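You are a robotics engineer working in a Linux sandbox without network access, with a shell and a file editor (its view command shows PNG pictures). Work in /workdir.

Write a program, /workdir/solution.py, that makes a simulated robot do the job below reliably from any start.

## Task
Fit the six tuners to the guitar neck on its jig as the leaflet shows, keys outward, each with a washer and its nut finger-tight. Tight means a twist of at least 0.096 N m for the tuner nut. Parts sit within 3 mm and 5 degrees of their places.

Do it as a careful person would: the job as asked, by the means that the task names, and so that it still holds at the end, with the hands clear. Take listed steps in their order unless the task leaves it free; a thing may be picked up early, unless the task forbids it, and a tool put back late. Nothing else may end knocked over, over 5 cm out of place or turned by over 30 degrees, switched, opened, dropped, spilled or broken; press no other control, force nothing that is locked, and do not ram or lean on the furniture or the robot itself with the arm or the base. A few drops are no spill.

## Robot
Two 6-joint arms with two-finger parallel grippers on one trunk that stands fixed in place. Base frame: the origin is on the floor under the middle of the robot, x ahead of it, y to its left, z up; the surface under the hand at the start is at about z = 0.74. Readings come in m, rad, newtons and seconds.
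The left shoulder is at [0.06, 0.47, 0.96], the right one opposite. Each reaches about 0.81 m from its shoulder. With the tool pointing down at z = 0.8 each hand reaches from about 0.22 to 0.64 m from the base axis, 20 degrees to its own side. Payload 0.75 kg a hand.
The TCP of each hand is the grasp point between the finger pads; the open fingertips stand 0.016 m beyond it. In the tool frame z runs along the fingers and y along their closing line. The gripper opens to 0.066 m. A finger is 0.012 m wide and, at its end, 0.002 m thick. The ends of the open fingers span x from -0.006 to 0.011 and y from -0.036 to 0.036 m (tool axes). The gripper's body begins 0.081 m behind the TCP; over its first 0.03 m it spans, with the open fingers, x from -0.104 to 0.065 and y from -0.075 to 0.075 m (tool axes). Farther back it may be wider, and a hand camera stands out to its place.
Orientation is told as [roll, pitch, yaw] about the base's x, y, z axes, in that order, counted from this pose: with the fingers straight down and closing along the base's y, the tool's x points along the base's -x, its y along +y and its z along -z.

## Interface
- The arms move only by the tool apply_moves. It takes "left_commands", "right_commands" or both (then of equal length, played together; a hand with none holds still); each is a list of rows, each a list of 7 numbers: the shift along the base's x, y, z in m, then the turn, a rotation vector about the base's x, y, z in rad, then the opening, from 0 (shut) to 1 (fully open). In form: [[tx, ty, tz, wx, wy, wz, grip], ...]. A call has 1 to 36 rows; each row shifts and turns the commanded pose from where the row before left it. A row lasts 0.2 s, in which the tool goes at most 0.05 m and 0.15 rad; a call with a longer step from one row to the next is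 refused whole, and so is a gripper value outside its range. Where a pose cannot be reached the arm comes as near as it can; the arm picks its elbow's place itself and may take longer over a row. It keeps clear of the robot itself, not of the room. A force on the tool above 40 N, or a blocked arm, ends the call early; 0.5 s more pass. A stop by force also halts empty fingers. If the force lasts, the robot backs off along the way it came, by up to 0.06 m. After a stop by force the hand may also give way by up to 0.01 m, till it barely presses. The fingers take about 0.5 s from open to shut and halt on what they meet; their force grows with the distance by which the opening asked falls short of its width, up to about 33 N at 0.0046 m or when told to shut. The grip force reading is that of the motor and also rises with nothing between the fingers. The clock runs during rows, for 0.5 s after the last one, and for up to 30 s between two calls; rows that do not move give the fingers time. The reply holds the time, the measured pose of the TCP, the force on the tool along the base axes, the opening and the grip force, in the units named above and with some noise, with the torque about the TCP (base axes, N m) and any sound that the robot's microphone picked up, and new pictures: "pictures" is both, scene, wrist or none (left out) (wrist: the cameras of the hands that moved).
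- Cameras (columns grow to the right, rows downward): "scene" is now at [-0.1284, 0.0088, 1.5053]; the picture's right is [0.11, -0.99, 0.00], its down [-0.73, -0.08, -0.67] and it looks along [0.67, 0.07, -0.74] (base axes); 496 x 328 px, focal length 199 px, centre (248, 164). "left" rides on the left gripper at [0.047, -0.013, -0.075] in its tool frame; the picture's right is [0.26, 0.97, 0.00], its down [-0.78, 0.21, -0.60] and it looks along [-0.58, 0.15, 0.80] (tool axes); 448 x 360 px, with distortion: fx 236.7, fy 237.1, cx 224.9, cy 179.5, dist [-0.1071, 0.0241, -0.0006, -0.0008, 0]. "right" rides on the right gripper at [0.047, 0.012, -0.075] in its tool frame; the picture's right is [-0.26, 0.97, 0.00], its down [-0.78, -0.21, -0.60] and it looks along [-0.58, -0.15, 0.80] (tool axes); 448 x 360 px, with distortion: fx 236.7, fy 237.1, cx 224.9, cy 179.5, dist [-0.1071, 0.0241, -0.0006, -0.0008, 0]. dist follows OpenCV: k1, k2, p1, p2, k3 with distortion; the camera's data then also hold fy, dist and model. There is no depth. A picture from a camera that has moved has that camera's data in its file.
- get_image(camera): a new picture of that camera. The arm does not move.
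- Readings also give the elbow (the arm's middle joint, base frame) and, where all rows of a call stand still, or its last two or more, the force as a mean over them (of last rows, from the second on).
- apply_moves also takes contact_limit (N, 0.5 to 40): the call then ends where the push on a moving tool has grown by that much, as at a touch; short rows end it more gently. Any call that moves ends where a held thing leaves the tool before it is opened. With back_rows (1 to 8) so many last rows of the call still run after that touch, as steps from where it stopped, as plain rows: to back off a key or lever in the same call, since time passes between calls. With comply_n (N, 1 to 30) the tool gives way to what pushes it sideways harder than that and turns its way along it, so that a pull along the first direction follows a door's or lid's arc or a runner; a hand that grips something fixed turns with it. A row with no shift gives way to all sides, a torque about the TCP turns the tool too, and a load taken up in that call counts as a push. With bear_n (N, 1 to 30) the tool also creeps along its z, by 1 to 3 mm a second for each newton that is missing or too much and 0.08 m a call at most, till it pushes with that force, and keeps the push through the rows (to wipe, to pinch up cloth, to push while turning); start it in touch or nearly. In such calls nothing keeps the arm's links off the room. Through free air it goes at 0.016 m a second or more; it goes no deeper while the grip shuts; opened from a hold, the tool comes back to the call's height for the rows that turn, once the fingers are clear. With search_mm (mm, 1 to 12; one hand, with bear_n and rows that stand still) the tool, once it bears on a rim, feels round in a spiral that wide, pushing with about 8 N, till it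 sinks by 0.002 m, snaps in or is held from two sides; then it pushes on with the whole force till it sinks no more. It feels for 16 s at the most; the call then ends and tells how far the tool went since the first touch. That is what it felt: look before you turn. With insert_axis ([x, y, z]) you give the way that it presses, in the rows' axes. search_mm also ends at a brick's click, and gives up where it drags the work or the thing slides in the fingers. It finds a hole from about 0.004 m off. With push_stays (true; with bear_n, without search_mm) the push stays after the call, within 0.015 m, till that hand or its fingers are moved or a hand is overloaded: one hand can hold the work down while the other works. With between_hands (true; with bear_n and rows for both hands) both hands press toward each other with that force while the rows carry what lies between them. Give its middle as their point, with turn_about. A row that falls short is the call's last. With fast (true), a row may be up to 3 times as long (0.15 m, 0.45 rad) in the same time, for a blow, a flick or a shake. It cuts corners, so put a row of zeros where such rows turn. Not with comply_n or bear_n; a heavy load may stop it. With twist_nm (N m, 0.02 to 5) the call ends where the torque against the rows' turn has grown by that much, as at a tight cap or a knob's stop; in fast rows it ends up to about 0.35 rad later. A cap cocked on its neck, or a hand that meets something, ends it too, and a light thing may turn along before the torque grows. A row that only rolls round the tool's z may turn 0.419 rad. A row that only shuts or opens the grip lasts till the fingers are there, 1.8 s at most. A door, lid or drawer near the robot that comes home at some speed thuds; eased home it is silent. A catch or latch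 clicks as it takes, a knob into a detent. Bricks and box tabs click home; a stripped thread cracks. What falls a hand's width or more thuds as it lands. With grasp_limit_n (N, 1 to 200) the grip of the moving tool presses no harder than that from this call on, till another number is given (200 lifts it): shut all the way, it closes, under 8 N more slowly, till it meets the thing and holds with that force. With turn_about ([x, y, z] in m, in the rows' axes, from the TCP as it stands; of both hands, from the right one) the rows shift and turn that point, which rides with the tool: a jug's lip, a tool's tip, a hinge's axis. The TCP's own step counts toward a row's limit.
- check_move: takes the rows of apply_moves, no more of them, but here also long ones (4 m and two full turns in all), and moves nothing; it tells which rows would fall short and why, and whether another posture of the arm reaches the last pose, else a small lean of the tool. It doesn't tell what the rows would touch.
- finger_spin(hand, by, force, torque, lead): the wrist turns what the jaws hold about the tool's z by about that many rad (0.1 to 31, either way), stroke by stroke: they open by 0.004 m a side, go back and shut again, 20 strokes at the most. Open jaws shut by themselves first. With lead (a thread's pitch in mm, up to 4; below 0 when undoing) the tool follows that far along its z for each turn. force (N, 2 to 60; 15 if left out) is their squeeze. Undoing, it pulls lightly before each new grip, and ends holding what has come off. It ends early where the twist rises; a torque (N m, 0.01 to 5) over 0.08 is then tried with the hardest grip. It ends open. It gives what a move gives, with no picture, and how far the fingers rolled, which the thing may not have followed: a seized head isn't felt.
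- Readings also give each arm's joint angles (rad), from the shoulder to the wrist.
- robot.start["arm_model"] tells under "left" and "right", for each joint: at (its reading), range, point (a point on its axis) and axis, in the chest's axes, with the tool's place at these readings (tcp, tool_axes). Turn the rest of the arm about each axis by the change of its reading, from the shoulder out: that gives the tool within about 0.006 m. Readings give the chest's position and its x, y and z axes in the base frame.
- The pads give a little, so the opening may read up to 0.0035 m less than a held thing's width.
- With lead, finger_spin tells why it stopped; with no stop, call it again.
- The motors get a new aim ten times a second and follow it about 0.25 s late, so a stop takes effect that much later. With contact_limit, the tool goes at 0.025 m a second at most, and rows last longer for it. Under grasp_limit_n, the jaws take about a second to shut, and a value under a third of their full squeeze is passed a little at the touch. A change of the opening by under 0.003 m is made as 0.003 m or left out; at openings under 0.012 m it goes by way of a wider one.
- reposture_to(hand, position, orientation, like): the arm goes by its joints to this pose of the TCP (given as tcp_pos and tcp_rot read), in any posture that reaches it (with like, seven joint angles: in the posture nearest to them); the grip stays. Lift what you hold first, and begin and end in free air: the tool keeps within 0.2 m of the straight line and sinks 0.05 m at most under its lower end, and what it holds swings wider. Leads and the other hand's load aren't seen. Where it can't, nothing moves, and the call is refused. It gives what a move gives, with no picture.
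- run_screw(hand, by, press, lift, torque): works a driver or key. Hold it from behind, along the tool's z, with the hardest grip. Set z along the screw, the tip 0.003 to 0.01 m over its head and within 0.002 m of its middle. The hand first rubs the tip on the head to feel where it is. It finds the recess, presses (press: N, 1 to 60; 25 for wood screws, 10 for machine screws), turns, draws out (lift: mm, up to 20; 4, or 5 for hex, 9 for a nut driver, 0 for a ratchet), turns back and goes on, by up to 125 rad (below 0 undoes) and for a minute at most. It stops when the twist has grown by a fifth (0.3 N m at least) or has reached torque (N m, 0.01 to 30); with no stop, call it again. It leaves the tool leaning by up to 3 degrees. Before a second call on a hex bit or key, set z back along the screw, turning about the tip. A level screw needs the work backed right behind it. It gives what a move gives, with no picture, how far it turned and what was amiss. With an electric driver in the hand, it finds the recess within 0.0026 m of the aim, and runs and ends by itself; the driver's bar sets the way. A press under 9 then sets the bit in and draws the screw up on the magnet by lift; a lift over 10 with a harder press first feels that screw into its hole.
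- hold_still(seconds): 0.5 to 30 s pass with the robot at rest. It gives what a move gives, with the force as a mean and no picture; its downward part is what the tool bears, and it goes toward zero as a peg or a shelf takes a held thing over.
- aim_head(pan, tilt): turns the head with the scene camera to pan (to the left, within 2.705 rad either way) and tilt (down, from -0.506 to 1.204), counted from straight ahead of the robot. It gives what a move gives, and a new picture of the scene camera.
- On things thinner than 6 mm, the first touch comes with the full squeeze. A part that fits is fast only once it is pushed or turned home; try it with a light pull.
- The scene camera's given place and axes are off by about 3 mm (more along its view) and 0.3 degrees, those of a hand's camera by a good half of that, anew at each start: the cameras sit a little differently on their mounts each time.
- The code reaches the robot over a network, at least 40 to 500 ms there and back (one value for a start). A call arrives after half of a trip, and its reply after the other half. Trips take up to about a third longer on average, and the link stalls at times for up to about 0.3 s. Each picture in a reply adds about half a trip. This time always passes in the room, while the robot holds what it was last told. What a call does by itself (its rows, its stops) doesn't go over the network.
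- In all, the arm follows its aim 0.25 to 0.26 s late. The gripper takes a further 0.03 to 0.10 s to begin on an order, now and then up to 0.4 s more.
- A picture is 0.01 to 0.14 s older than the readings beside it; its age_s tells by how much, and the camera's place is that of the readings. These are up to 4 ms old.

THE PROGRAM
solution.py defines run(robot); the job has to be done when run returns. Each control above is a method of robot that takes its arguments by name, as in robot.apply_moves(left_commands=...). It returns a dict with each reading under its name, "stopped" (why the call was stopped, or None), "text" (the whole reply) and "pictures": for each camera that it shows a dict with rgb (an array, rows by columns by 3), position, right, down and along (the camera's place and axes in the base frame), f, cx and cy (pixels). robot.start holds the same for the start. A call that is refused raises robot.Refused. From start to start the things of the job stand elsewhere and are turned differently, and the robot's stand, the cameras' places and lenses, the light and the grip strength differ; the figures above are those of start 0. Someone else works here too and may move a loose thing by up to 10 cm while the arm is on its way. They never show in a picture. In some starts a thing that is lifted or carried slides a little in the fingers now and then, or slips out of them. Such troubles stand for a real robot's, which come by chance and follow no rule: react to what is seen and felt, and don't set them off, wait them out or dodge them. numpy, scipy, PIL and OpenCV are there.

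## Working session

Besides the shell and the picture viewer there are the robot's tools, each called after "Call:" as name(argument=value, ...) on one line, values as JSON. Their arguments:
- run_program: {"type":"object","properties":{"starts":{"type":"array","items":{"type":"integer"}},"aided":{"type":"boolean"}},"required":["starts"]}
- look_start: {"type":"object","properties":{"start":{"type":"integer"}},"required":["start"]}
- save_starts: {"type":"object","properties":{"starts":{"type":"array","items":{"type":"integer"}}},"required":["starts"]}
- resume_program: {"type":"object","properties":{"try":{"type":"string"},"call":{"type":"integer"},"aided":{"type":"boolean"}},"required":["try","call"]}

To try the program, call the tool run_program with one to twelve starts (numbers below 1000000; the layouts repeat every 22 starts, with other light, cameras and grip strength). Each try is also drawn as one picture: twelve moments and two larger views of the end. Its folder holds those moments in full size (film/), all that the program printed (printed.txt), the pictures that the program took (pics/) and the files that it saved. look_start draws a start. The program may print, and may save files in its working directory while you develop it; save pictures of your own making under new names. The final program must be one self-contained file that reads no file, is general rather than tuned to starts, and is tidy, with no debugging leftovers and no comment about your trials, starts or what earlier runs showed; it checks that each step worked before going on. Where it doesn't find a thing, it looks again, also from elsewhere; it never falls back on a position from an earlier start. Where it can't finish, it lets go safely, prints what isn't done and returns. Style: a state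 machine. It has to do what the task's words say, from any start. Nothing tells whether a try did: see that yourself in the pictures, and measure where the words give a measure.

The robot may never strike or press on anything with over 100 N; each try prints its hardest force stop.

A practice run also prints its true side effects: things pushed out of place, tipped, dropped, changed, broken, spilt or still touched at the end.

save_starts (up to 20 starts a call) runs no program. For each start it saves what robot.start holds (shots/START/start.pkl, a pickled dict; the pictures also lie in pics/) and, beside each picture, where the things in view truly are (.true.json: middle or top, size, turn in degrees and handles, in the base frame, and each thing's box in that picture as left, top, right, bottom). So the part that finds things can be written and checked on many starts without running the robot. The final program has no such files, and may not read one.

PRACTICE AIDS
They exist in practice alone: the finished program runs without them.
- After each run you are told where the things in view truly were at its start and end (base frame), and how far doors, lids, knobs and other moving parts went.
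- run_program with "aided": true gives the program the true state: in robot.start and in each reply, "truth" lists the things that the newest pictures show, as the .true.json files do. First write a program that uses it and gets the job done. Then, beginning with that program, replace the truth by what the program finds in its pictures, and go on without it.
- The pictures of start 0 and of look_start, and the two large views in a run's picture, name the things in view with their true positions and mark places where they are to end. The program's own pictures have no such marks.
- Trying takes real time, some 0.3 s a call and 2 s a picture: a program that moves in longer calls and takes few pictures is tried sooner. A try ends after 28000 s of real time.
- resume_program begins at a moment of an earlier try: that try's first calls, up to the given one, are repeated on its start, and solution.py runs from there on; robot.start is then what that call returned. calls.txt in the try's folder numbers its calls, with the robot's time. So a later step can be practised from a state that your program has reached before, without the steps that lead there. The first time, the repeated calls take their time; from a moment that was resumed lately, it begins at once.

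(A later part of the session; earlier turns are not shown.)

View /workdir/v/a.png

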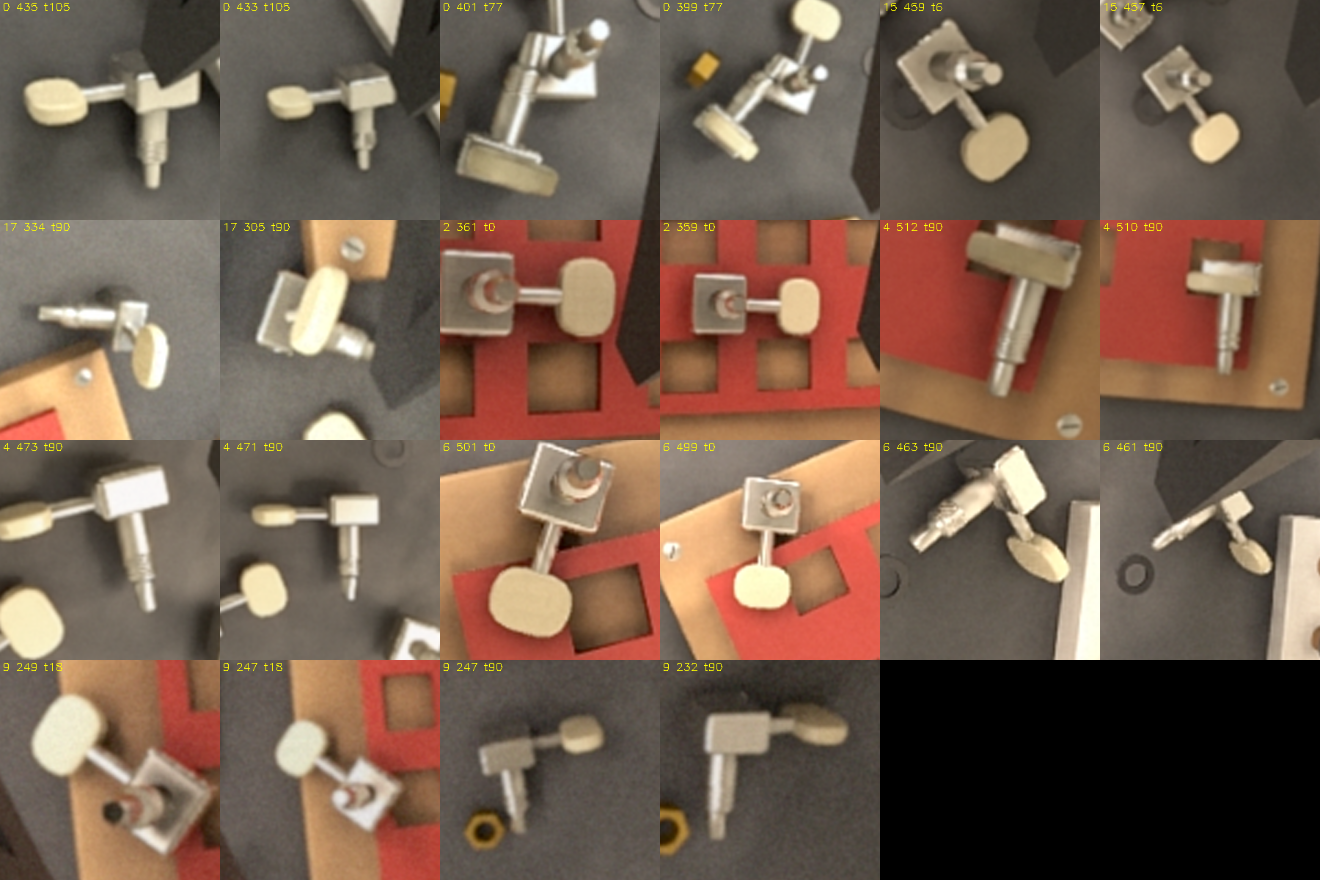

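```bash
cd /workdir/dev; ls; wc -l src/*; cat b.sh; cat ed.py
```

```text
D.pkl
a1.py
a10.py
a11.py
a12.py
a2.py
a3.py
a4.py
a5.py
a6.py
a7.py
a8.py
a9.py
arm0.py
b.sh
b1.py
c1.py
c10.py
c11.py
c12.py
c13.py
c14.py
c15.py
c16.py
c2.py
c3.py
c4.py
c5.py
c6.py
c7.py
c8.py
c9.py
checks.pkl
d1.py
d10.py
d11.py
d12.py
d2.py
d3.py
d4.py
d5.py
d6.py
d7.py
d8.py
d9.py
devtail.py
e.py
e1.py
e2.py
e3.py
e4.py
e5.py
e6.py
e7.py
e8.py
e9.py
ed.py
f.sh
f1.py
f2.py
f3.py
f4.py
f5.py
g1.py
geo.py
h1.py
inhand.pkl
k1.pkl
k1.py
k2.pkl
k2.py
k3.py
kin.py
lay.pkl
lay.py
lg.py
main.py
main2.py
main3.py
mainT.py
mont.py
mv.py
n1.py
n2.py
n3.py
n4.py
off.py
p.sh
p1.py
par.py
plot.py
poses.pkl
pre.py
pre2.py
q.sh
r1.py
r2.py
r3.py
rep.py
s1.py
s2.py
s3.py
slides.py
src
src_051
src_052
src_055
src_056
st.py
t1.py
t2.py
top.pkl
ts.py
u1.py
u2.py
vis0.py
w1.py
w10.py
w11.py
w12.py
w13.py
w14.py
w15.py
w1v.py
w2.py
w3.py
w4.py
w5.py
w6.py
w7.py
w8.py
w9.py
wa.py
x1.py
x1a.py
x1b.py
x1c.py
x1d.py
x1e.py
x2.py
x2a.py
x2b.py
x2c.py
x2d.py
x2e.py
x2f.py
x3.py
x3a.py
x3b.py
x3c.py
x3d.py
x3e.py
x3f.py
x4.pkl
x4.py
x4a.py
x4b.py
x4c.py
x4d.py
x4e.py
x5.py
xlib.py
y1.py
y10.py
y11.py
y2.py
y3.py
y5.py
y6.py
y7.py
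y8.py
y9.py
z1.py
z2.py
   166 src/00_base.py
    53 src/05_gripper.py
   269 src/10_hand.py
   188 src/20_view.py
   102 src/30_fingers_plate.py
   164 src/40_tuner.py
    29 src/45_neck.py
   142 src/50_board.py
    54 src/60_room.py
   212 src/70_job.py
   264 src/71_tuners.py
   121 src/72_neck.py
   217 src/74_rings.py
   115 src/76_nuts.py
    33 src/80_recover.py
     6 src/90_run.py
  2135 total
#!/bin/bash
# ./b.sh [-r run call]... files...
cd /workdir/dev; R="import base64"
while [ "$1" = "-r" ]; do R="$R
"$(python3 -c "
import base64;print('RESUMES.append((%d,base64.b64decode(%r)))'%($3,base64.b64encode(open('/workdir/runs/$2/ck/$3.pkl','rb').read()).decode()))"); shift 3; done
(cat src/*.py devtail.py; echo "$R"; cat "$@") > ../solution.py; python3 -m py_compile ../solution.py
def sub(f,a,b,c=1):
    f='/workdir/dev/'+f if '/' in f or f=='devtail.py' else [x for x in __import__('glob').glob('/workdir/dev/src/%s*'%f)][0]
    s=open(f).read(); assert a in s,(f,a); open(f,'w').write(s.replace(a,b,c))
def cut(f,a,b,new):
    f=[x for x in __import__('glob').glob('/workdir/dev/src/%s*'%f)][0]
    s=open(f).read(); i=s.index(a); j=s.index(b,i+1) if b else len(s); open(f,'w').write(s[:i]+new+s[j:])
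```

```bash
cd /workdir/dev; cat src/00_base.py src/05_gripper.py src/10_hand.py src/20_view.py
```

```text
"""Fit six tuners, washers and nuts to a guitar neck on its jig."""

from collections import Counter

import cv2
import numpy as np
from scipy.ndimage import map_coordinates
from scipy.optimize import least_squares, linear_sum_assignment
from scipy.spatial import ConvexHull
from scipy.spatial.transform import Rotation

MM = 0.001
DEG = np.pi / 180
UP = np.array([0.0, 0.0, 1.0])
TABLE = 0.74


class Trouble(Exception):
    """A step could not be carried out."""


class Lost(Trouble):
    """The part is no longer between the fingers."""


# ---------------------------------------------------------------- geometry

def norm(v, axis=None):
    return np.linalg.norm(v, axis=axis)


def unit(v):
    return v / np.maximum(np.linalg.norm(v, axis=-1, keepdims=True), 1e-12)


def wrap(angle, period=2 * np.pi):
    return (angle + period / 2) % period - period / 2


def rot_z(a):
    c, s = np.cos(a), np.sin(a)
    return np.array([[c, -s, 0], [s, c, 0], [0, 0, 1.0]])


def rot_y(a):
    c, s = np.cos(a), np.sin(a)
    return np.array([[c, 0, s], [0, 1.0, 0], [-s, 0, c]])


def rot(vector):
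    return cv2.Rodrigues(np.asarray(vector, float))[0]


def rotvec(matrix):
    return Rotation.from_matrix(matrix).as_rotvec()


def frame(R=np.eye(3), p=(0, 0, 0)):
    T = np.eye(4)
    T[:3, :3], T[:3, 3] = R, p
    return T


def flat(p, yaw=0.0):
    return frame(rot_z(yaw), p)


def inverse(T):
    return frame(T[:3, :3].T, -T[:3, :3].T @ T[:3, 3])


def place(T, points):
    return np.asarray(points, float) @ T[:3, :3].T + T[:3, 3]


def moved(T, shift):
    T = T.copy()
    T[..., :3, 3] += shift
    return T


def raised(T, height):
    return moved(T, UP * height)


def turned(T, R, about):
    return frame(R @ T[:3, :3], about + R @ (T[:3, 3] - about))


def yaw_of(T):
    return np.arctan2(T[1, 0], T[0, 0])


def heading(T):
    """A tool pose's yaw, whatever its lean."""
    return np.arctan2(-T[0, 1], T[1, 1])


def tilt_of(T):
    return np.arccos(np.clip(T[2, 2], -1, 1))


def angle_between(A, B):
    return norm(rotvec(A[:3, :3] @ B[:3, :3].T))


def between(start, goal, step=0.02):
    """Poses along the straight line from start to goal, the start left out."""
    shift, turn = goal[:3, 3] - start[:3, 3], rotvec(goal[:3, :3] @ start[:3, :3].T)
    count = int(max(norm(shift) / step, norm(turn) / 0.1) + 0.99)
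    return [frame(rot(turn * k) @ start[:3, :3], start[:3, 3] + shift * k) for k in np.arange(1, count + 1) / max(count, 1)]


def attitude(yaw, lean):
    """Tool axes; a positive lean turns the hand camera towards looking straight down."""
    return rot_z(yaw) @ rot_y(np.pi + lean)


def tool_at(point, R, held=(0, 0, 0)):
    """The tool pose with axes R that puts the tool-frame point `held` at `point`."""
    return frame(R, np.asarray(point) - R @ np.asarray(held, float))


def rectangle(x0, x1, y0, y1):
    return np.array([[x0, y0], [x1, y0], [x1, y1], [x0, y1]])


def circle(centre, radius, count):
    """Points, tangents and outward normals round a level circle."""
    angles = np.arange(count) * 2 * np.pi / count
    normals = np.c_[np.cos(angles), np.sin(angles), np.zeros(count)]
    return np.asarray(centre) + normals * radius, np.cross(UP, normals), normals


def polygon(corners, z, spacing, trim=0.12):
    """Points, tangents and outward normals along an anticlockwise polygon at the level z."""
    corners = np.c_[np.asarray(corners, float), np.full(len(corners), z)]
    points, tangents = [], []
    for a, b in zip(corners, np.roll(corners, -1, 0)):
        ks = np.linspace(trim, 1 - trim, max(int(norm(b - a) / spacing), 2))[:, None]
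        points.append(a + (b - a) * ks)
        tangents.append(np.tile(unit(b - a), (len(ks), 1)))
    tangents = np.vstack(tangents)
    return np.vstack(points), tangents, np.cross(tangents, UP)


def joined(parts):
    return [np.vstack(column) for column in zip(*parts)]


def prism(corners, z0, z1):
    return np.array([[x, y, z] for x, y in np.asarray(corners)[:, :2] for z in (z0, z1)])


def cylinder(radius, z0, z1):
    return prism(circle((0, 0, 0), radius, 12)[0], z0, z1)


def lattice(xs, ys, zs):
    return np.stack(np.meshgrid(xs, ys, zs, indexing="ij"), -1).reshape(-1, 3)


def steps(low, high, step):
    return np.linspace(low, high, int(np.ceil((high - low) / step)) + 1)


# ---------------------------------------------------------------- the gripper's shape (tool frame)

TIP_X, TIP_Z = (-0.0025, 0.0094), 0.0152
PAD = np.array([0.0034, 0, 0.0092])
FULL_OPENING, FULL_GRIP = 0.066, 200
HAND_BODY = [prism(rectangle(-0.035, 0.035, -0.080, 0.080), -0.2, -0.060),
             prism(rectangle(0.030, 0.067, -0.040, 0.040), -0.105, -0.075),
             prism(rectangle(-0.110, -0.030, -0.040, 0.040), -0.145, -0.092)]


def tips_at(point, yaw, lean):
    """The tool pose with the pads either side of the upright through the point, and the fingers' lowest corner level with it."""
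    return tool_at(point + UP * 0.006 * (np.cos(lean) + abs(np.sin(lean))), attitude(yaw, lean), PAD)


def tips_on(point, yaw, lean):
    """The tool pose with the lowest half millimetre of the fingertips either side of the point."""
    inset = min(0.0006 / max(abs(np.tan(lean)), 1e-3), 0.006) * (-1 if lean < 0 else 1)
    return tool_at(point + rot_z(yaw)[:, 0] * inset, attitude(yaw, lean), [TIP_X[int(lean < 0)], 0, TIP_Z])


def finger_hull(side, opening):
    half = opening / 2
    corners = []
    for back, low, high, thick in ((0, 0, 0, 0.003), (0.02, -0.0072, 0.0035, 0.0115), (0.045, -0.0165, 0.011, 0.024),
                                   (0.066, -0.0245, 0.019, 0.045)):
        corners += [[x, side * (half + y), TIP_Z - back]
                    for x in (TIP_X[0] + low, TIP_X[1] + high) for y in (0.109 * back, thick)]
    return np.array(corners)


class Shape:
    """The gripper at one opening, as convex solids."""

    def __init__(self, opening):
        solids = [finger_hull(-1, opening), finger_hull(1, opening), *HAND_BODY]
        self.corners = np.vstack(solids)
        self.faces = [np.unique(ConvexHull(solid).equations.round(6), axis=0) for solid in solids]

    def lowest(self, T):
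        return place(T, self.corners)[:, 2].min()

    def clearance(self, T, points):
        """The least gap to the table and to the given points; negative where they overlap."""
        local = place(inverse(T), points)
        local = local[(np.abs(local - [-0.02, 0, -0.09]) < [0.105, 0.095, 0.125]).all(1)]
        gaps = [(local @ faces[:, :3].T + faces[:, 3]).max(1).min(initial=0.015) for faces in self.faces]
        return min(self.lowest(T) - TABLE, *gaps)


OPEN_HAND = Shape(FULL_OPENING)


# ---------------------------------------------------------------- arms

UPPER_ARM, FOREARM, WRIST_TO_TCP = 0.30594, 0.300, 0.1997
CREEP = 0.07
STIFFNESS = np.array([43, 265, 227, 10.4, 37.1, 10.4])
STAND_FRONT, STAND_TOP = 0.167, 0.824
LEAFLET_SIZE, LEAFLET_SLOPE = (0.21, 0.265), 0.45
CLEAR_LEVEL = TABLE + 0.075


class Hand:
    """One arm: its kinematics, its calibration and moves that allow for joint friction.

    `joints` are the angles as the motors read them; poses are true ones, with the calibration
    applied. `slack` is how far each joint's aim is ahead of the joint.
    """

    def __init__(self, robot, name):
        self.robot, self.name = robot, name
        start = robot.start
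        self.shoulder = np.add(start["arm_model"][name]["point"][1], start["chest position"])
        self.offsets, self.shift, self.tip = np.zeros(6), np.zeros(3), np.zeros(3)
        self.slack = np.zeros(6)
        self.grip = 1.0
        self.leaflet = None
        self.note(start)
        self.given_mount = inverse(self.forward(self.joints)) @ camera_pose(start["pictures"][name])
        self.mount = self.given_mount

    def forward(self, q):
        upper = rot_z(q[0]) @ rot_y(q[1])
        fore = upper @ rot_y(q[2])
        R = fore @ rot_z(q[3]) @ rot_y(q[4]) @ rot_z(q[5])
        return frame(R, self.shoulder + UPPER_ARM * upper[:, 2] + FOREARM * fore[:, 2] + WRIST_TO_TCP * R[:, 2])

    def backward(self, T):
        """The joint angles for a pose, or for each of a stack of poses."""
        x, y, z = np.moveaxis(T[..., :3, 3] - WRIST_TO_TCP * T[..., :3, 2] - self.shoulder, -1, 0)
        elbow = np.arccos(np.clip((x * x + y * y + z * z - UPPER_ARM ** 2 - FOREARM ** 2) / (2 * UPPER_ARM * FOREARM), -1, 1))
        waist = np.arctan2(y, x)
        lift = np.arctan2(np.hypot(x, y), z) - np.arctan2(FOREARM * np.sin(elbow), UPPER_ARM + FOREARM * np.cos(elbow))
        fore = Rotation.from_euler("ZY", np.stack([waist, lift + elbow], -1).reshape(-1, 2)).inv().as_matrix()
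        M = fore.reshape(T[..., :3, :3].shape) @ T[..., :3, :3]
        return np.stack([waist, lift, elbow, np.arctan2(M[..., 1, 2], M[..., 0, 2]), np.arccos(np.clip(M[..., 2, 2], -1, 1)),
                         np.arctan2(M[..., 2, 1], -M[..., 2, 0])], -1)

    def jacobian(self, q):
        upper = rot_z(q[0]) @ rot_y(q[1])
        fore = upper @ rot_y(q[2])
        T = self.forward(q)
        elbow = self.shoulder + UPPER_ARM * upper[:, 2]
        wrist = elbow + FOREARM * fore[:, 2]
        axes = np.array([UP, upper[:, 1], upper[:, 1], fore[:, 2], (fore @ rot_z(q[3]))[:, 1], T[:3, 2]])
        arms = T[:3, 3] - np.array([self.shoulder, self.shoulder, elbow, wrist, wrist, wrist])
        return np.vstack([np.cross(axes, arms).T, axes.T])

    def pose_at(self, q):
        return moved(self.forward(q + self.offsets), self.shift) @ flat(self.tip)

    def joints_for(self, T):
        return self.backward(moved(T @ flat(-self.tip), -self.shift)) - self.offsets

    @property
    def pose(self):
        return self.pose_at(self.joints)

    def margin(self, T):
        """How far (roughly in rad) a pose, or each of a stack, lies inside the arm's range."""
        waist, lift, elbow, twist, bend, roll = np.moveaxis(self.joints_for(T), -1, 0)
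        span = UPPER_ARM * np.sin(lift) + FOREARM * np.sin(lift + elbow)
        return np.min([elbow - 0.42, (1.4 - lift) * 2, (span - 0.2) * 8, 2.95 - np.abs(roll), 1.9 - np.abs(twist),
                       bend - 0.24, 2.05 - bend, 1.0 - waist * np.sign(self.shoulder[1])], axis=0)

    def friction(self, q):
        return np.array([6.3, 6.0 + 9.5 * np.sin(max(q[1], 0)), 8.3, 2.2, 2.2, 5.2]) * 0.001

    def aim_for(self, q, slack):
        """The commanded pose that holds the joints at q against gravity."""
        span = UPPER_ARM * np.sin(q[1]) + FOREARM * np.sin(q[1] + q[2])
        return self.forward(q + slack + [0, -0.045 * span, 0, 0, 0, 0])

    def note(self, reply):
        R = Rotation.from_euler("xyz", reply[self.name + "_tcp_rot"]).as_matrix() @ rot_y(np.pi)
        self.joints = self.backward(frame(R, reply[self.name + "_tcp_pos"]))
        self.opening = reply[self.name + "_opening"]
        self.reply = reply
        return reply

    def send(self, rows, **options):
        rows = np.array(rows, float)
        rows[:, :6] = np.diff(np.round(np.cumsum(rows[:, :6], 0), 4), axis=0, prepend=0)
        for first in range(0, len(rows), 36):
            chunk = rows[first:first + 36].tolist()
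            reply = self.note(self.robot.apply_moves(**{self.name + "_commands": chunk}, **options))
            if reply["stopped"]:
                self.slack = np.zeros(6)
                if "left the tool" in reply["stopped"]:
                    raise Lost("a part slipped out of the fingers")
                if "torque grew" not in reply["stopped"]:
                    raise Trouble("the hand met something")
                break
        return reply

    def rows_through(self, poses, pace=1.0, since=None):
        """Rows that take the tool through the poses, with each joint's friction taken up ahead.

        While something holds the tool back, the rows must go on from the pose last asked for, `since`.
        """
        q, rows = self.joints if since is None else self.joints_for(since), []
        aim = self.aim_for(q, self.slack)
        for T in poses:
            target = self.joints_for(T)
            limit = self.friction(target) * 0.9
            self.slack = np.clip(self.slack + 6 * (target - q), -limit, limit)
            new = self.aim_for(target, self.slack)
            shift, turn = new[:3, 3] - aim[:3, 3], rotvec(new[:3, :3] @ aim[:3, :3].T)
            parts = int(max(norm(shift) / (0.045 * pace), norm(turn) / (0.145 * pace))) + 1
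            rows += [[*shift / parts, *turn / parts, self.grip]] * parts
            q, aim = target, new
        return rows

    def follow(self, poses, pace=1.0, since=None, **options):
        return self.send(self.rows_through(poses, pace, since), **options)

    def go(self, goal, step=0.02, **options):
        """Go to the goal in a straight line."""
        return self.follow(between(self.pose, goal, step) or [goal], **options)

    def allows(self, T):
        """Whether the robot would let the tool go from here to the pose."""
        aim, new = self.aim_for(self.joints, self.slack), self.aim_for(self.joints_for(T), 0)
        row = [*(new - aim)[:3, 3], *rotvec(new[:3, :3] @ aim[:3, :3].T), self.grip]
        return "short" not in self.robot.check_move(**{self.name + "_commands": [np.round(row, 4).tolist()]})["text"]

    def swing(self, start, goal):
        """Poses from start to goal: the wrist goes straight and the hand's joints turn evenly."""
        a, b = self.joints_for(start), self.joints_for(goal)
        wrists = [T[:3, 3] - WRIST_TO_TCP * T[:3, 2] for T in (start, goal)]
        count = int(max(norm(goal[:3, 3] - start[:3, 3]) / 0.035, (norm((b - a)[3:]) + abs(b[0] - a[0])) / 0.125)) + 1
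        poses = []
        for k in np.arange(1, count + 1) / count:
            T = self.pose_at(a + (b - a) * k)
            T[:3, 3] = wrists[0] + (wrists[1] - wrists[0]) * k + WRIST_TO_TCP * T[:3, 2]
            T[2, 3] = start[2, 3] + (goal[2, 3] - start[2, 3]) * k
            poses.append(T)
        return poses

    def keep_off(self, T, height):
        """The pose lifted over the height and over the robot's stand, and drawn back from the leaflet."""
        T = raised(T, max(height - OPEN_HAND.lowest(T), 0))
        if self.leaflet is not None:
            x, y, z = place(inverse(self.leaflet) @ T, OPEN_HAND.corners).T
            depth = (x - LEAFLET_SLOPE * z + 0.02)[(np.abs(y) < LEAFLET_SIZE[0] + 0.03) & (z < LEAFLET_SIZE[1] + 0.03)]
            T = moved(T, -self.leaflet[:3, 0] * depth.max(initial=0))
        x, _, z = place(T, OPEN_HAND.corners).T
        return raised(T, (STAND_TOP + 0.02 - z[x < STAND_FRONT + 0.02]).max(initial=0))

    def travel(self, goal, height=CLEAR_LEVEL, **options):
        """Rise until the gripper is over the height, cross over and come down on the goal."""
        here = self.pose
        top, over = self.keep_off(here, height), self.keep_off(goal, height)
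        poses = between(here, top) + [self.keep_off(T, height) for T in self.swing(top, over)] + between(over, goal, 0.012)
        return self.follow(poses, **options)

    def point_jacobian(self, held):
        J = self.jacobian(self.joints)
        return J[:3] + np.cross(J[3:].T, self.pose[:3, :3] @ held).T

    def give(self, held):
        """The matrix that turns a force on the tool-frame point into how far the soft joints let it yield."""
        J = self.point_jacobian(held)
        return J / STIFFNESS @ J.T

    def nudge(self, shift, held=(0, 0, 0), **options):
        """One small straight step, sized so that the tool-frame point `held` moves by `shift` in spite of friction."""
        q, to_point = self.joints, self.point_jacobian(held)
        to_joints, limit = np.linalg.inv(self.jacobian(q))[:, :3], self.friction(q) * 0.92

        def motion(step):
            lead = self.slack + to_joints @ step
            return lead - np.clip(lead, -limit, limit) * (1 - CREEP)

        step = np.array(shift, float)
        for _ in range(80):
            step += 0.6 * (shift - to_point @ motion(step))
        step = np.round(step * min(1, 0.03 / max(norm(step), 1e-9)), 4)
        lead, expected = self.slack + to_joints @ step, motion(step)
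        reply = self.send([[*step, 0, 0, 0, self.grip]], **options)
        if not reply["stopped"]:
            self.slack = np.clip(lead - 0.65 * expected - 0.35 * (self.joints - q), -limit, limit)
        return reply

    def lead(self, shift, held, way):
        """Aim so far beyond the tool-frame point, on top of what friction takes when it goes its way."""
        q, to_joints = self.joints, np.linalg.inv(self.jacobian(self.joints))[:, :3]
        friction = self.friction(q) * 0.92 * np.clip(to_joints @ way * 10, -1, 1)
        step = np.round(shift + self.point_jacobian(held) @ (friction - self.slack), 4)
        parts = int(norm(step) / 0.012) + 1
        self.send([[*step / parts, 0, 0, 0, self.grip]] * parts)
        self.slack = self.slack + to_joints @ step - (self.joints - q)

    def press(self, force, held, way):
        """Going its way, the tool-frame point is to push on what it meets with about this force."""
        self.lead(self.give(held) @ force, held, way)

    def touch_down(self, goal, held, beyond):
        """Sink over the goal until the tool-frame point will go no lower, or is so far beyond it; gives the height left."""
        stalls = 0
        for _ in range(25):
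            error = self.error(goal, held)
            if stalls >= (2 if error[2] > -0.0025 else 4) or error[2] > beyond:
                break
            self.lead(np.r_[0.6 * error[:2], -0.003 - 0.002 * stalls], held, -UP)
            stalls = stalls + 1 if self.error(goal, held)[2] - error[2] < MM else 0
        trace("    down", _, -self.error(goal, held) * 1e3, stalls)
        return -self.error(goal, held)[2]

    def ease(self):
        """Stop pushing."""
        self.lead(np.zeros(3), PAD, np.zeros(3))

    def error(self, goal, held):
        return place(goal, held) - place(self.pose, held)

    def settle(self, goal, held=(0, 0, 0), across=0.4 * MM, height=0.8 * MM, angle=0.7 * DEG, tries=14):
        """Bring the tool-frame point `held` to where the goal pose has it."""
        for _ in range(3):
            if angle_between(goal, self.pose) > angle:
                self.go(goal)
        for _ in range(tries):
            e = self.error(goal, held)
            if norm(e[:2]) < across and abs(e[2]) < height:
                return True
            if abs(e[2]) < height / 2:
                e[2] = 0
            self.nudge(e * 0.9, held)
        return False

    def kneel(self, goal, gap):
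        """Rest the fingertips lightly on the surface that lies about so far under the goal, allowing for their skid."""
        aim = goal
        for _ in range(5):
            self.settle(aim, PAD, across=0.7 * MM, height=1.5 * MM, angle=np.pi, tries=8)
            self.touch_down(raised(aim, -gap), PAD, 0.005)
            self.press(-UP * 0.4, PAD, -UP)
            error = self.error(raised(goal, -gap), PAD)
            if (np.abs(error @ rot_z(heading(goal))) < [1.5 * MM, 2.5 * MM, 2.5 * MM]).all():
                break
            aim = moved(goal, np.clip((aim - goal)[:3, 3] + 0.6 * error, -0.004, 0.004) * [1, 1, 0])

    def straddle(self, goal, width):
        """Settle with the jaws narrowed round a part. Moving them shakes the joints, so the place is checked after that."""
        for k in range(8):
            self.settle(goal, PAD, across=0.5 * MM, height=0.7 * MM, angle=1.5 * DEG if k == 0 else np.pi, tries=8)
            self.set_opening(width + (0.0045, 0.008)[k % 2])
            if (np.abs(self.error(goal, PAD) @ rot_z(heading(goal))) < [1.8 * MM, 0.6 * MM, 1.5 * MM]).all():
                break

    def set_opening(self, width, **options):
        self.grip = float(np.clip(width / FULL_OPENING, 0, 1))
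        return self.send([[0, 0, 0, 0, 0, 0, self.grip]], **options)

    def look(self):
        """A picture from the hand camera, with the camera's calibrated pose."""
        picture = self.robot.get_image(camera=self.name)["pictures"][self.name]
        self.joints = self.backward(camera_pose(picture) @ inverse(self.given_mount))
        return View(picture, self)


# ---------------------------------------------------------------- pictures

def camera_pose(picture):
    u, _, vt = np.linalg.svd(np.array([picture["right"], picture["down"], picture["along"]], float).T)
    return frame(u @ vt, picture["position"])


def sample(image, uv):
    if image.ndim == 3:
        return np.stack([sample(channel, uv) for channel in cv2.split(image)], -1)
    return map_coordinates(image, [uv[..., 1], uv[..., 0]], order=1, cval=np.nan)


class View:
    """A picture together with its camera's pose and lens."""

    def __init__(self, picture, hand=None):
        self.rgb = picture["rgb"].astype(np.float32)
        self.red, self.green, self.blue = cv2.split(self.rgb)
        self.grey = self.rgb.mean(2)
        self.focal = np.array([picture["f"], picture.get("fy", picture["f"])])
        self.centre = np.array([picture["cx"], picture["cy"]])
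        self.lens = np.array(picture.get("dist", np.zeros(5)), float)
        self.hidden = np.zeros(self.grey.shape, np.uint8)
        self.pose = camera_pose(picture)
        if hand:
            self.joints, self.opening, self.tool = hand.joints, hand.opening, hand.pose
            self.pose = self.tool @ hand.mount
            for side in (-1, 1):
                self.hide(place(self.tool, finger_hull(side, self.opening)), 2)

    @property
    def eye(self):
        return self.pose[:3, 3]

    def project(self, points):
        local = (np.asarray(points) - self.eye) @ self.pose[:3, :3]
        depth = np.maximum(local[..., 2], MM)
        x, y = local[..., 0] / depth, local[..., 1] / depth
        r2 = np.minimum(x * x + y * y, 3)
        k1, k2, p1, p2, k3 = self.lens
        gain = 1 + r2 * (k1 + r2 * (k2 + r2 * k3))
        return np.stack([x * gain + 2 * p1 * x * y + p2 * (r2 + 2 * x * x),
                         y * gain + p1 * (r2 + 2 * y * y) + 2 * p2 * x * y], -1) * self.focal + self.centre

    def at_height(self, uv, z):
        """Where the rays through the pixels meet the level z."""
        matrix = np.array([[self.focal[0], 0, self.centre[0]], [0, self.focal[1], self.centre[1]], [0, 0, 1]])
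        xy = cv2.undistortPoints(np.asarray(uv, float).reshape(-1, 1, 2), matrix, self.lens).reshape(-1, 2)
        rays = np.c_[xy, np.ones(len(xy))] @ self.pose[:3, :3].T
        return self.eye + rays * ((z - self.eye[2]) / np.minimum(rays[:, 2], -1e-3))[:, None]

    def silhouette(self, points, margin=0):
        mask = np.zeros_like(self.hidden)
        hull = cv2.convexHull(np.round(np.clip(self.project(points), -2000, 2000) * 8).astype(np.int32))
        cv2.fillConvexPoly(mask, hull, 1, shift=3)
        return cv2.dilate(mask, np.ones((2 * margin + 1,) * 2, np.uint8)) if margin else mask

    def hide(self, points, margin=0):
        """Leave out the part of the picture that a convex body covers."""
        self.hidden |= self.silhouette(points, margin)

    def open_at(self, uv):
        return sample(self.hidden.astype(np.float32), uv) < 0.01

    def plan(self, image, T, half, step):
        """The image as seen from above on the xy plane of T; NaN where it is hidden."""
        xs, ys = (np.arange(-round(h / step), round(h / step) + 1) * step for h in half)
        grid = np.stack(np.meshgrid(xs, ys, [0.0], indexing="ij"), -1)[:, :, 0]
        uv = self.project(place(T, grid))
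        return np.where(self.open_at(uv), sample(image, uv), np.nan)


class Edges:
    """Points on a thing's outline, across which a grey image brightens along `normals`, or a colour image changes."""

    def __init__(self, image, points, tangents, normals, step, weight=1.0, check=None):
        self.image, self.points, self.tangents, self.normals = image, points, tangents, normals
        self.step, self.weight, self.check = step, weight, check

    def measure(self, view, T, radius):
        """Search the picture across each projected point for the edge; gives the hits."""
        uv = view.project(place(T, self.points))
        along = unit(view.project(place(T, self.points + self.tangents * 1e-4)) - uv)
        across = along[:, ::-1] * [1, -1]
        outward = view.project(place(T, self.points + self.normals * 1e-4)) - uv
        across *= np.sign((outward * across).sum(1))[:, None]
        offsets = np.arange(-radius - 1.5, radius + 1.51, 0.5)
        profile = sample(self.image, uv[:, None] + across[:, None] * offsets[:, None])
        rise = profile[:, 4:] - profile[:, :-4]
        rise = np.nan_to_num(norm(rise, 2) if rise.ndim == 3 else rise, nan=-999)
        best = np.clip(rise.argmax(1), 1, rise.shape[1] - 2)
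        before, peak, after = (rise[np.arange(len(rise)), best + k] for k in (-1, 0, 1))
        offset = offsets[best + 2] + 0.25 * (before - after) / np.minimum(before - 2 * peak + after, -1e-6)
        good = (peak > self.step) & (peak >= np.maximum(before, after)) & (np.minimum(before, after) > -900)
        hits = uv + across * np.where(good, offset, 0)[:, None]
        visible = view.open_at(uv)
        good &= visible & view.open_at(hits)
        if self.check:
            good &= self.check(hits, across)
        return self.points[good], hits[good], across[good], np.full(good.sum(), self.weight), visible.sum()


class Fit:
    """The pose at which a thing's outline matches a picture, near a guess with the given spread along `axes`."""

    def __init__(self, view, outline, guess, spread, radii=(6, 4, 2.5, 1.5), axes=np.eye(3)):
        x = np.zeros(6)

        def pose(x):
            return frame(rot(axes @ x[3:]) @ guess[:3, :3], guess[:3, 3] + axes @ x[:3])

        def misses(x):
            return ((view.project(place(pose(x), points)) - hits) * across).sum(1)

        for radius in radii:
            found = [edges.measure(view, pose(x), radius) for edges in outline(view, pose(x))]
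            points, hits, across, weights = (np.concatenate([f[k] for f in found]) for k in range(4))
            scale = max(0.4, radius / 4)
            for _ in range(4):
                miss = misses(x)
                J = np.stack([(misses(x + 1e-6 * e) - miss) / 1e-6 for e in np.eye(6)], 1)
                w = weights / (1 + (miss / scale) ** 2) / (2 * scale) ** 2
                information = J.T @ (J * w[:, None])
                x = x - np.linalg.solve(information + np.diag(spread ** -2), J.T @ (w * miss) + x / spread ** 2)
        self.pose = pose(x)
        self.count = int((np.abs(misses(x)) < 0.8).sum())
        self.share = self.count / max(sum(f[4] for f in found), 1)


def best_fit(view, outline, guesses, freedom):
    return max((Fit(view, outline, guess, freedom, (3, 2, 1.5, 1.5)) for guess in guesses), key=lambda fit: fit.count)


def around(guess, reach, step=1.5 * MM):
    """The guess shifted level over a round grid."""
    shifts = lattice(*[np.arange(-(reach // step), reach // step + 1) * step] * 2, [0])
    return [moved(guess, shift) for shift in shifts if norm(shift) < reach + step / 2]


def spread(across, height, tilt, yaw):
    return np.array([across * MM, across * MM, height * MM, tilt * DEG, tilt * DEG, yaw * DEG])


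def facing(view, T, points, normals):
    """Which of the upright walls under these points the camera sees."""
    return ((place(inverse(T), view.eye) - points) * normals).sum(1) > 0


class Pattern:
    """What a level thing looks like from above: polygons that are bright (+), dark (-) or either (0)."""

    def __init__(self, step, *layers):
        self.step = step
        cells = np.ceil(np.abs(np.vstack([corners[:, :2] for corners, _ in layers])).max(0) / step).astype(int)
        self.half, values = cells * step, np.zeros(2 * cells + 1, np.float32)
        for corners, value in layers:
            cv2.fillPoly(values, [np.round((corners[:, :2] / step + cells)[:, ::-1] * 8).astype(np.int32)], value, shift=3)
        self.values = np.where(values > 0, values / values[values > 0].sum(), values / -values[values < 0].sum())

    def search(self, view, image, guess, reach, yaws):
        """The best pose within reach of the guess, and how well it matches (up to 1)."""
        matches = []
        for yaw in yaws:
            T = guess @ flat((0, 0, 0), yaw * DEG)
            plan = np.ma.masked_invalid(view.plan(image, T, self.half + reach, self.step))
            plan = plan.filled(plan.mean() if plan.count() else 0).astype(np.float32)
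            contrast, mean, power = (cv2.matchTemplate(values, weights / 2, cv2.TM_CCORR) for values, weights in
                                     ((plan, self.values), (plan, np.abs(self.values)), (plan ** 2, np.abs(self.values))))
            scores = contrast / np.sqrt(np.maximum(power - mean ** 2, 0) + 150)
            shift = np.unravel_index(scores.argmax(), scores.shape) - (np.array(scores.shape) - 1) / 2
            matches.append((T @ flat([*shift * self.step, 0]), float(scores.max())))
        return max(matches, key=lambda match: match[1])


def grown(corners, margin):
    return corners + np.sign(corners - corners.mean(0)) * margin


def disc(centre, radius):
    return circle((*centre[:2], 0), radius, 16)[0]


def level(T, z):
    """The pose set upright at the height z."""
    return flat([*T[:2, 3], z], yaw_of(T))
```

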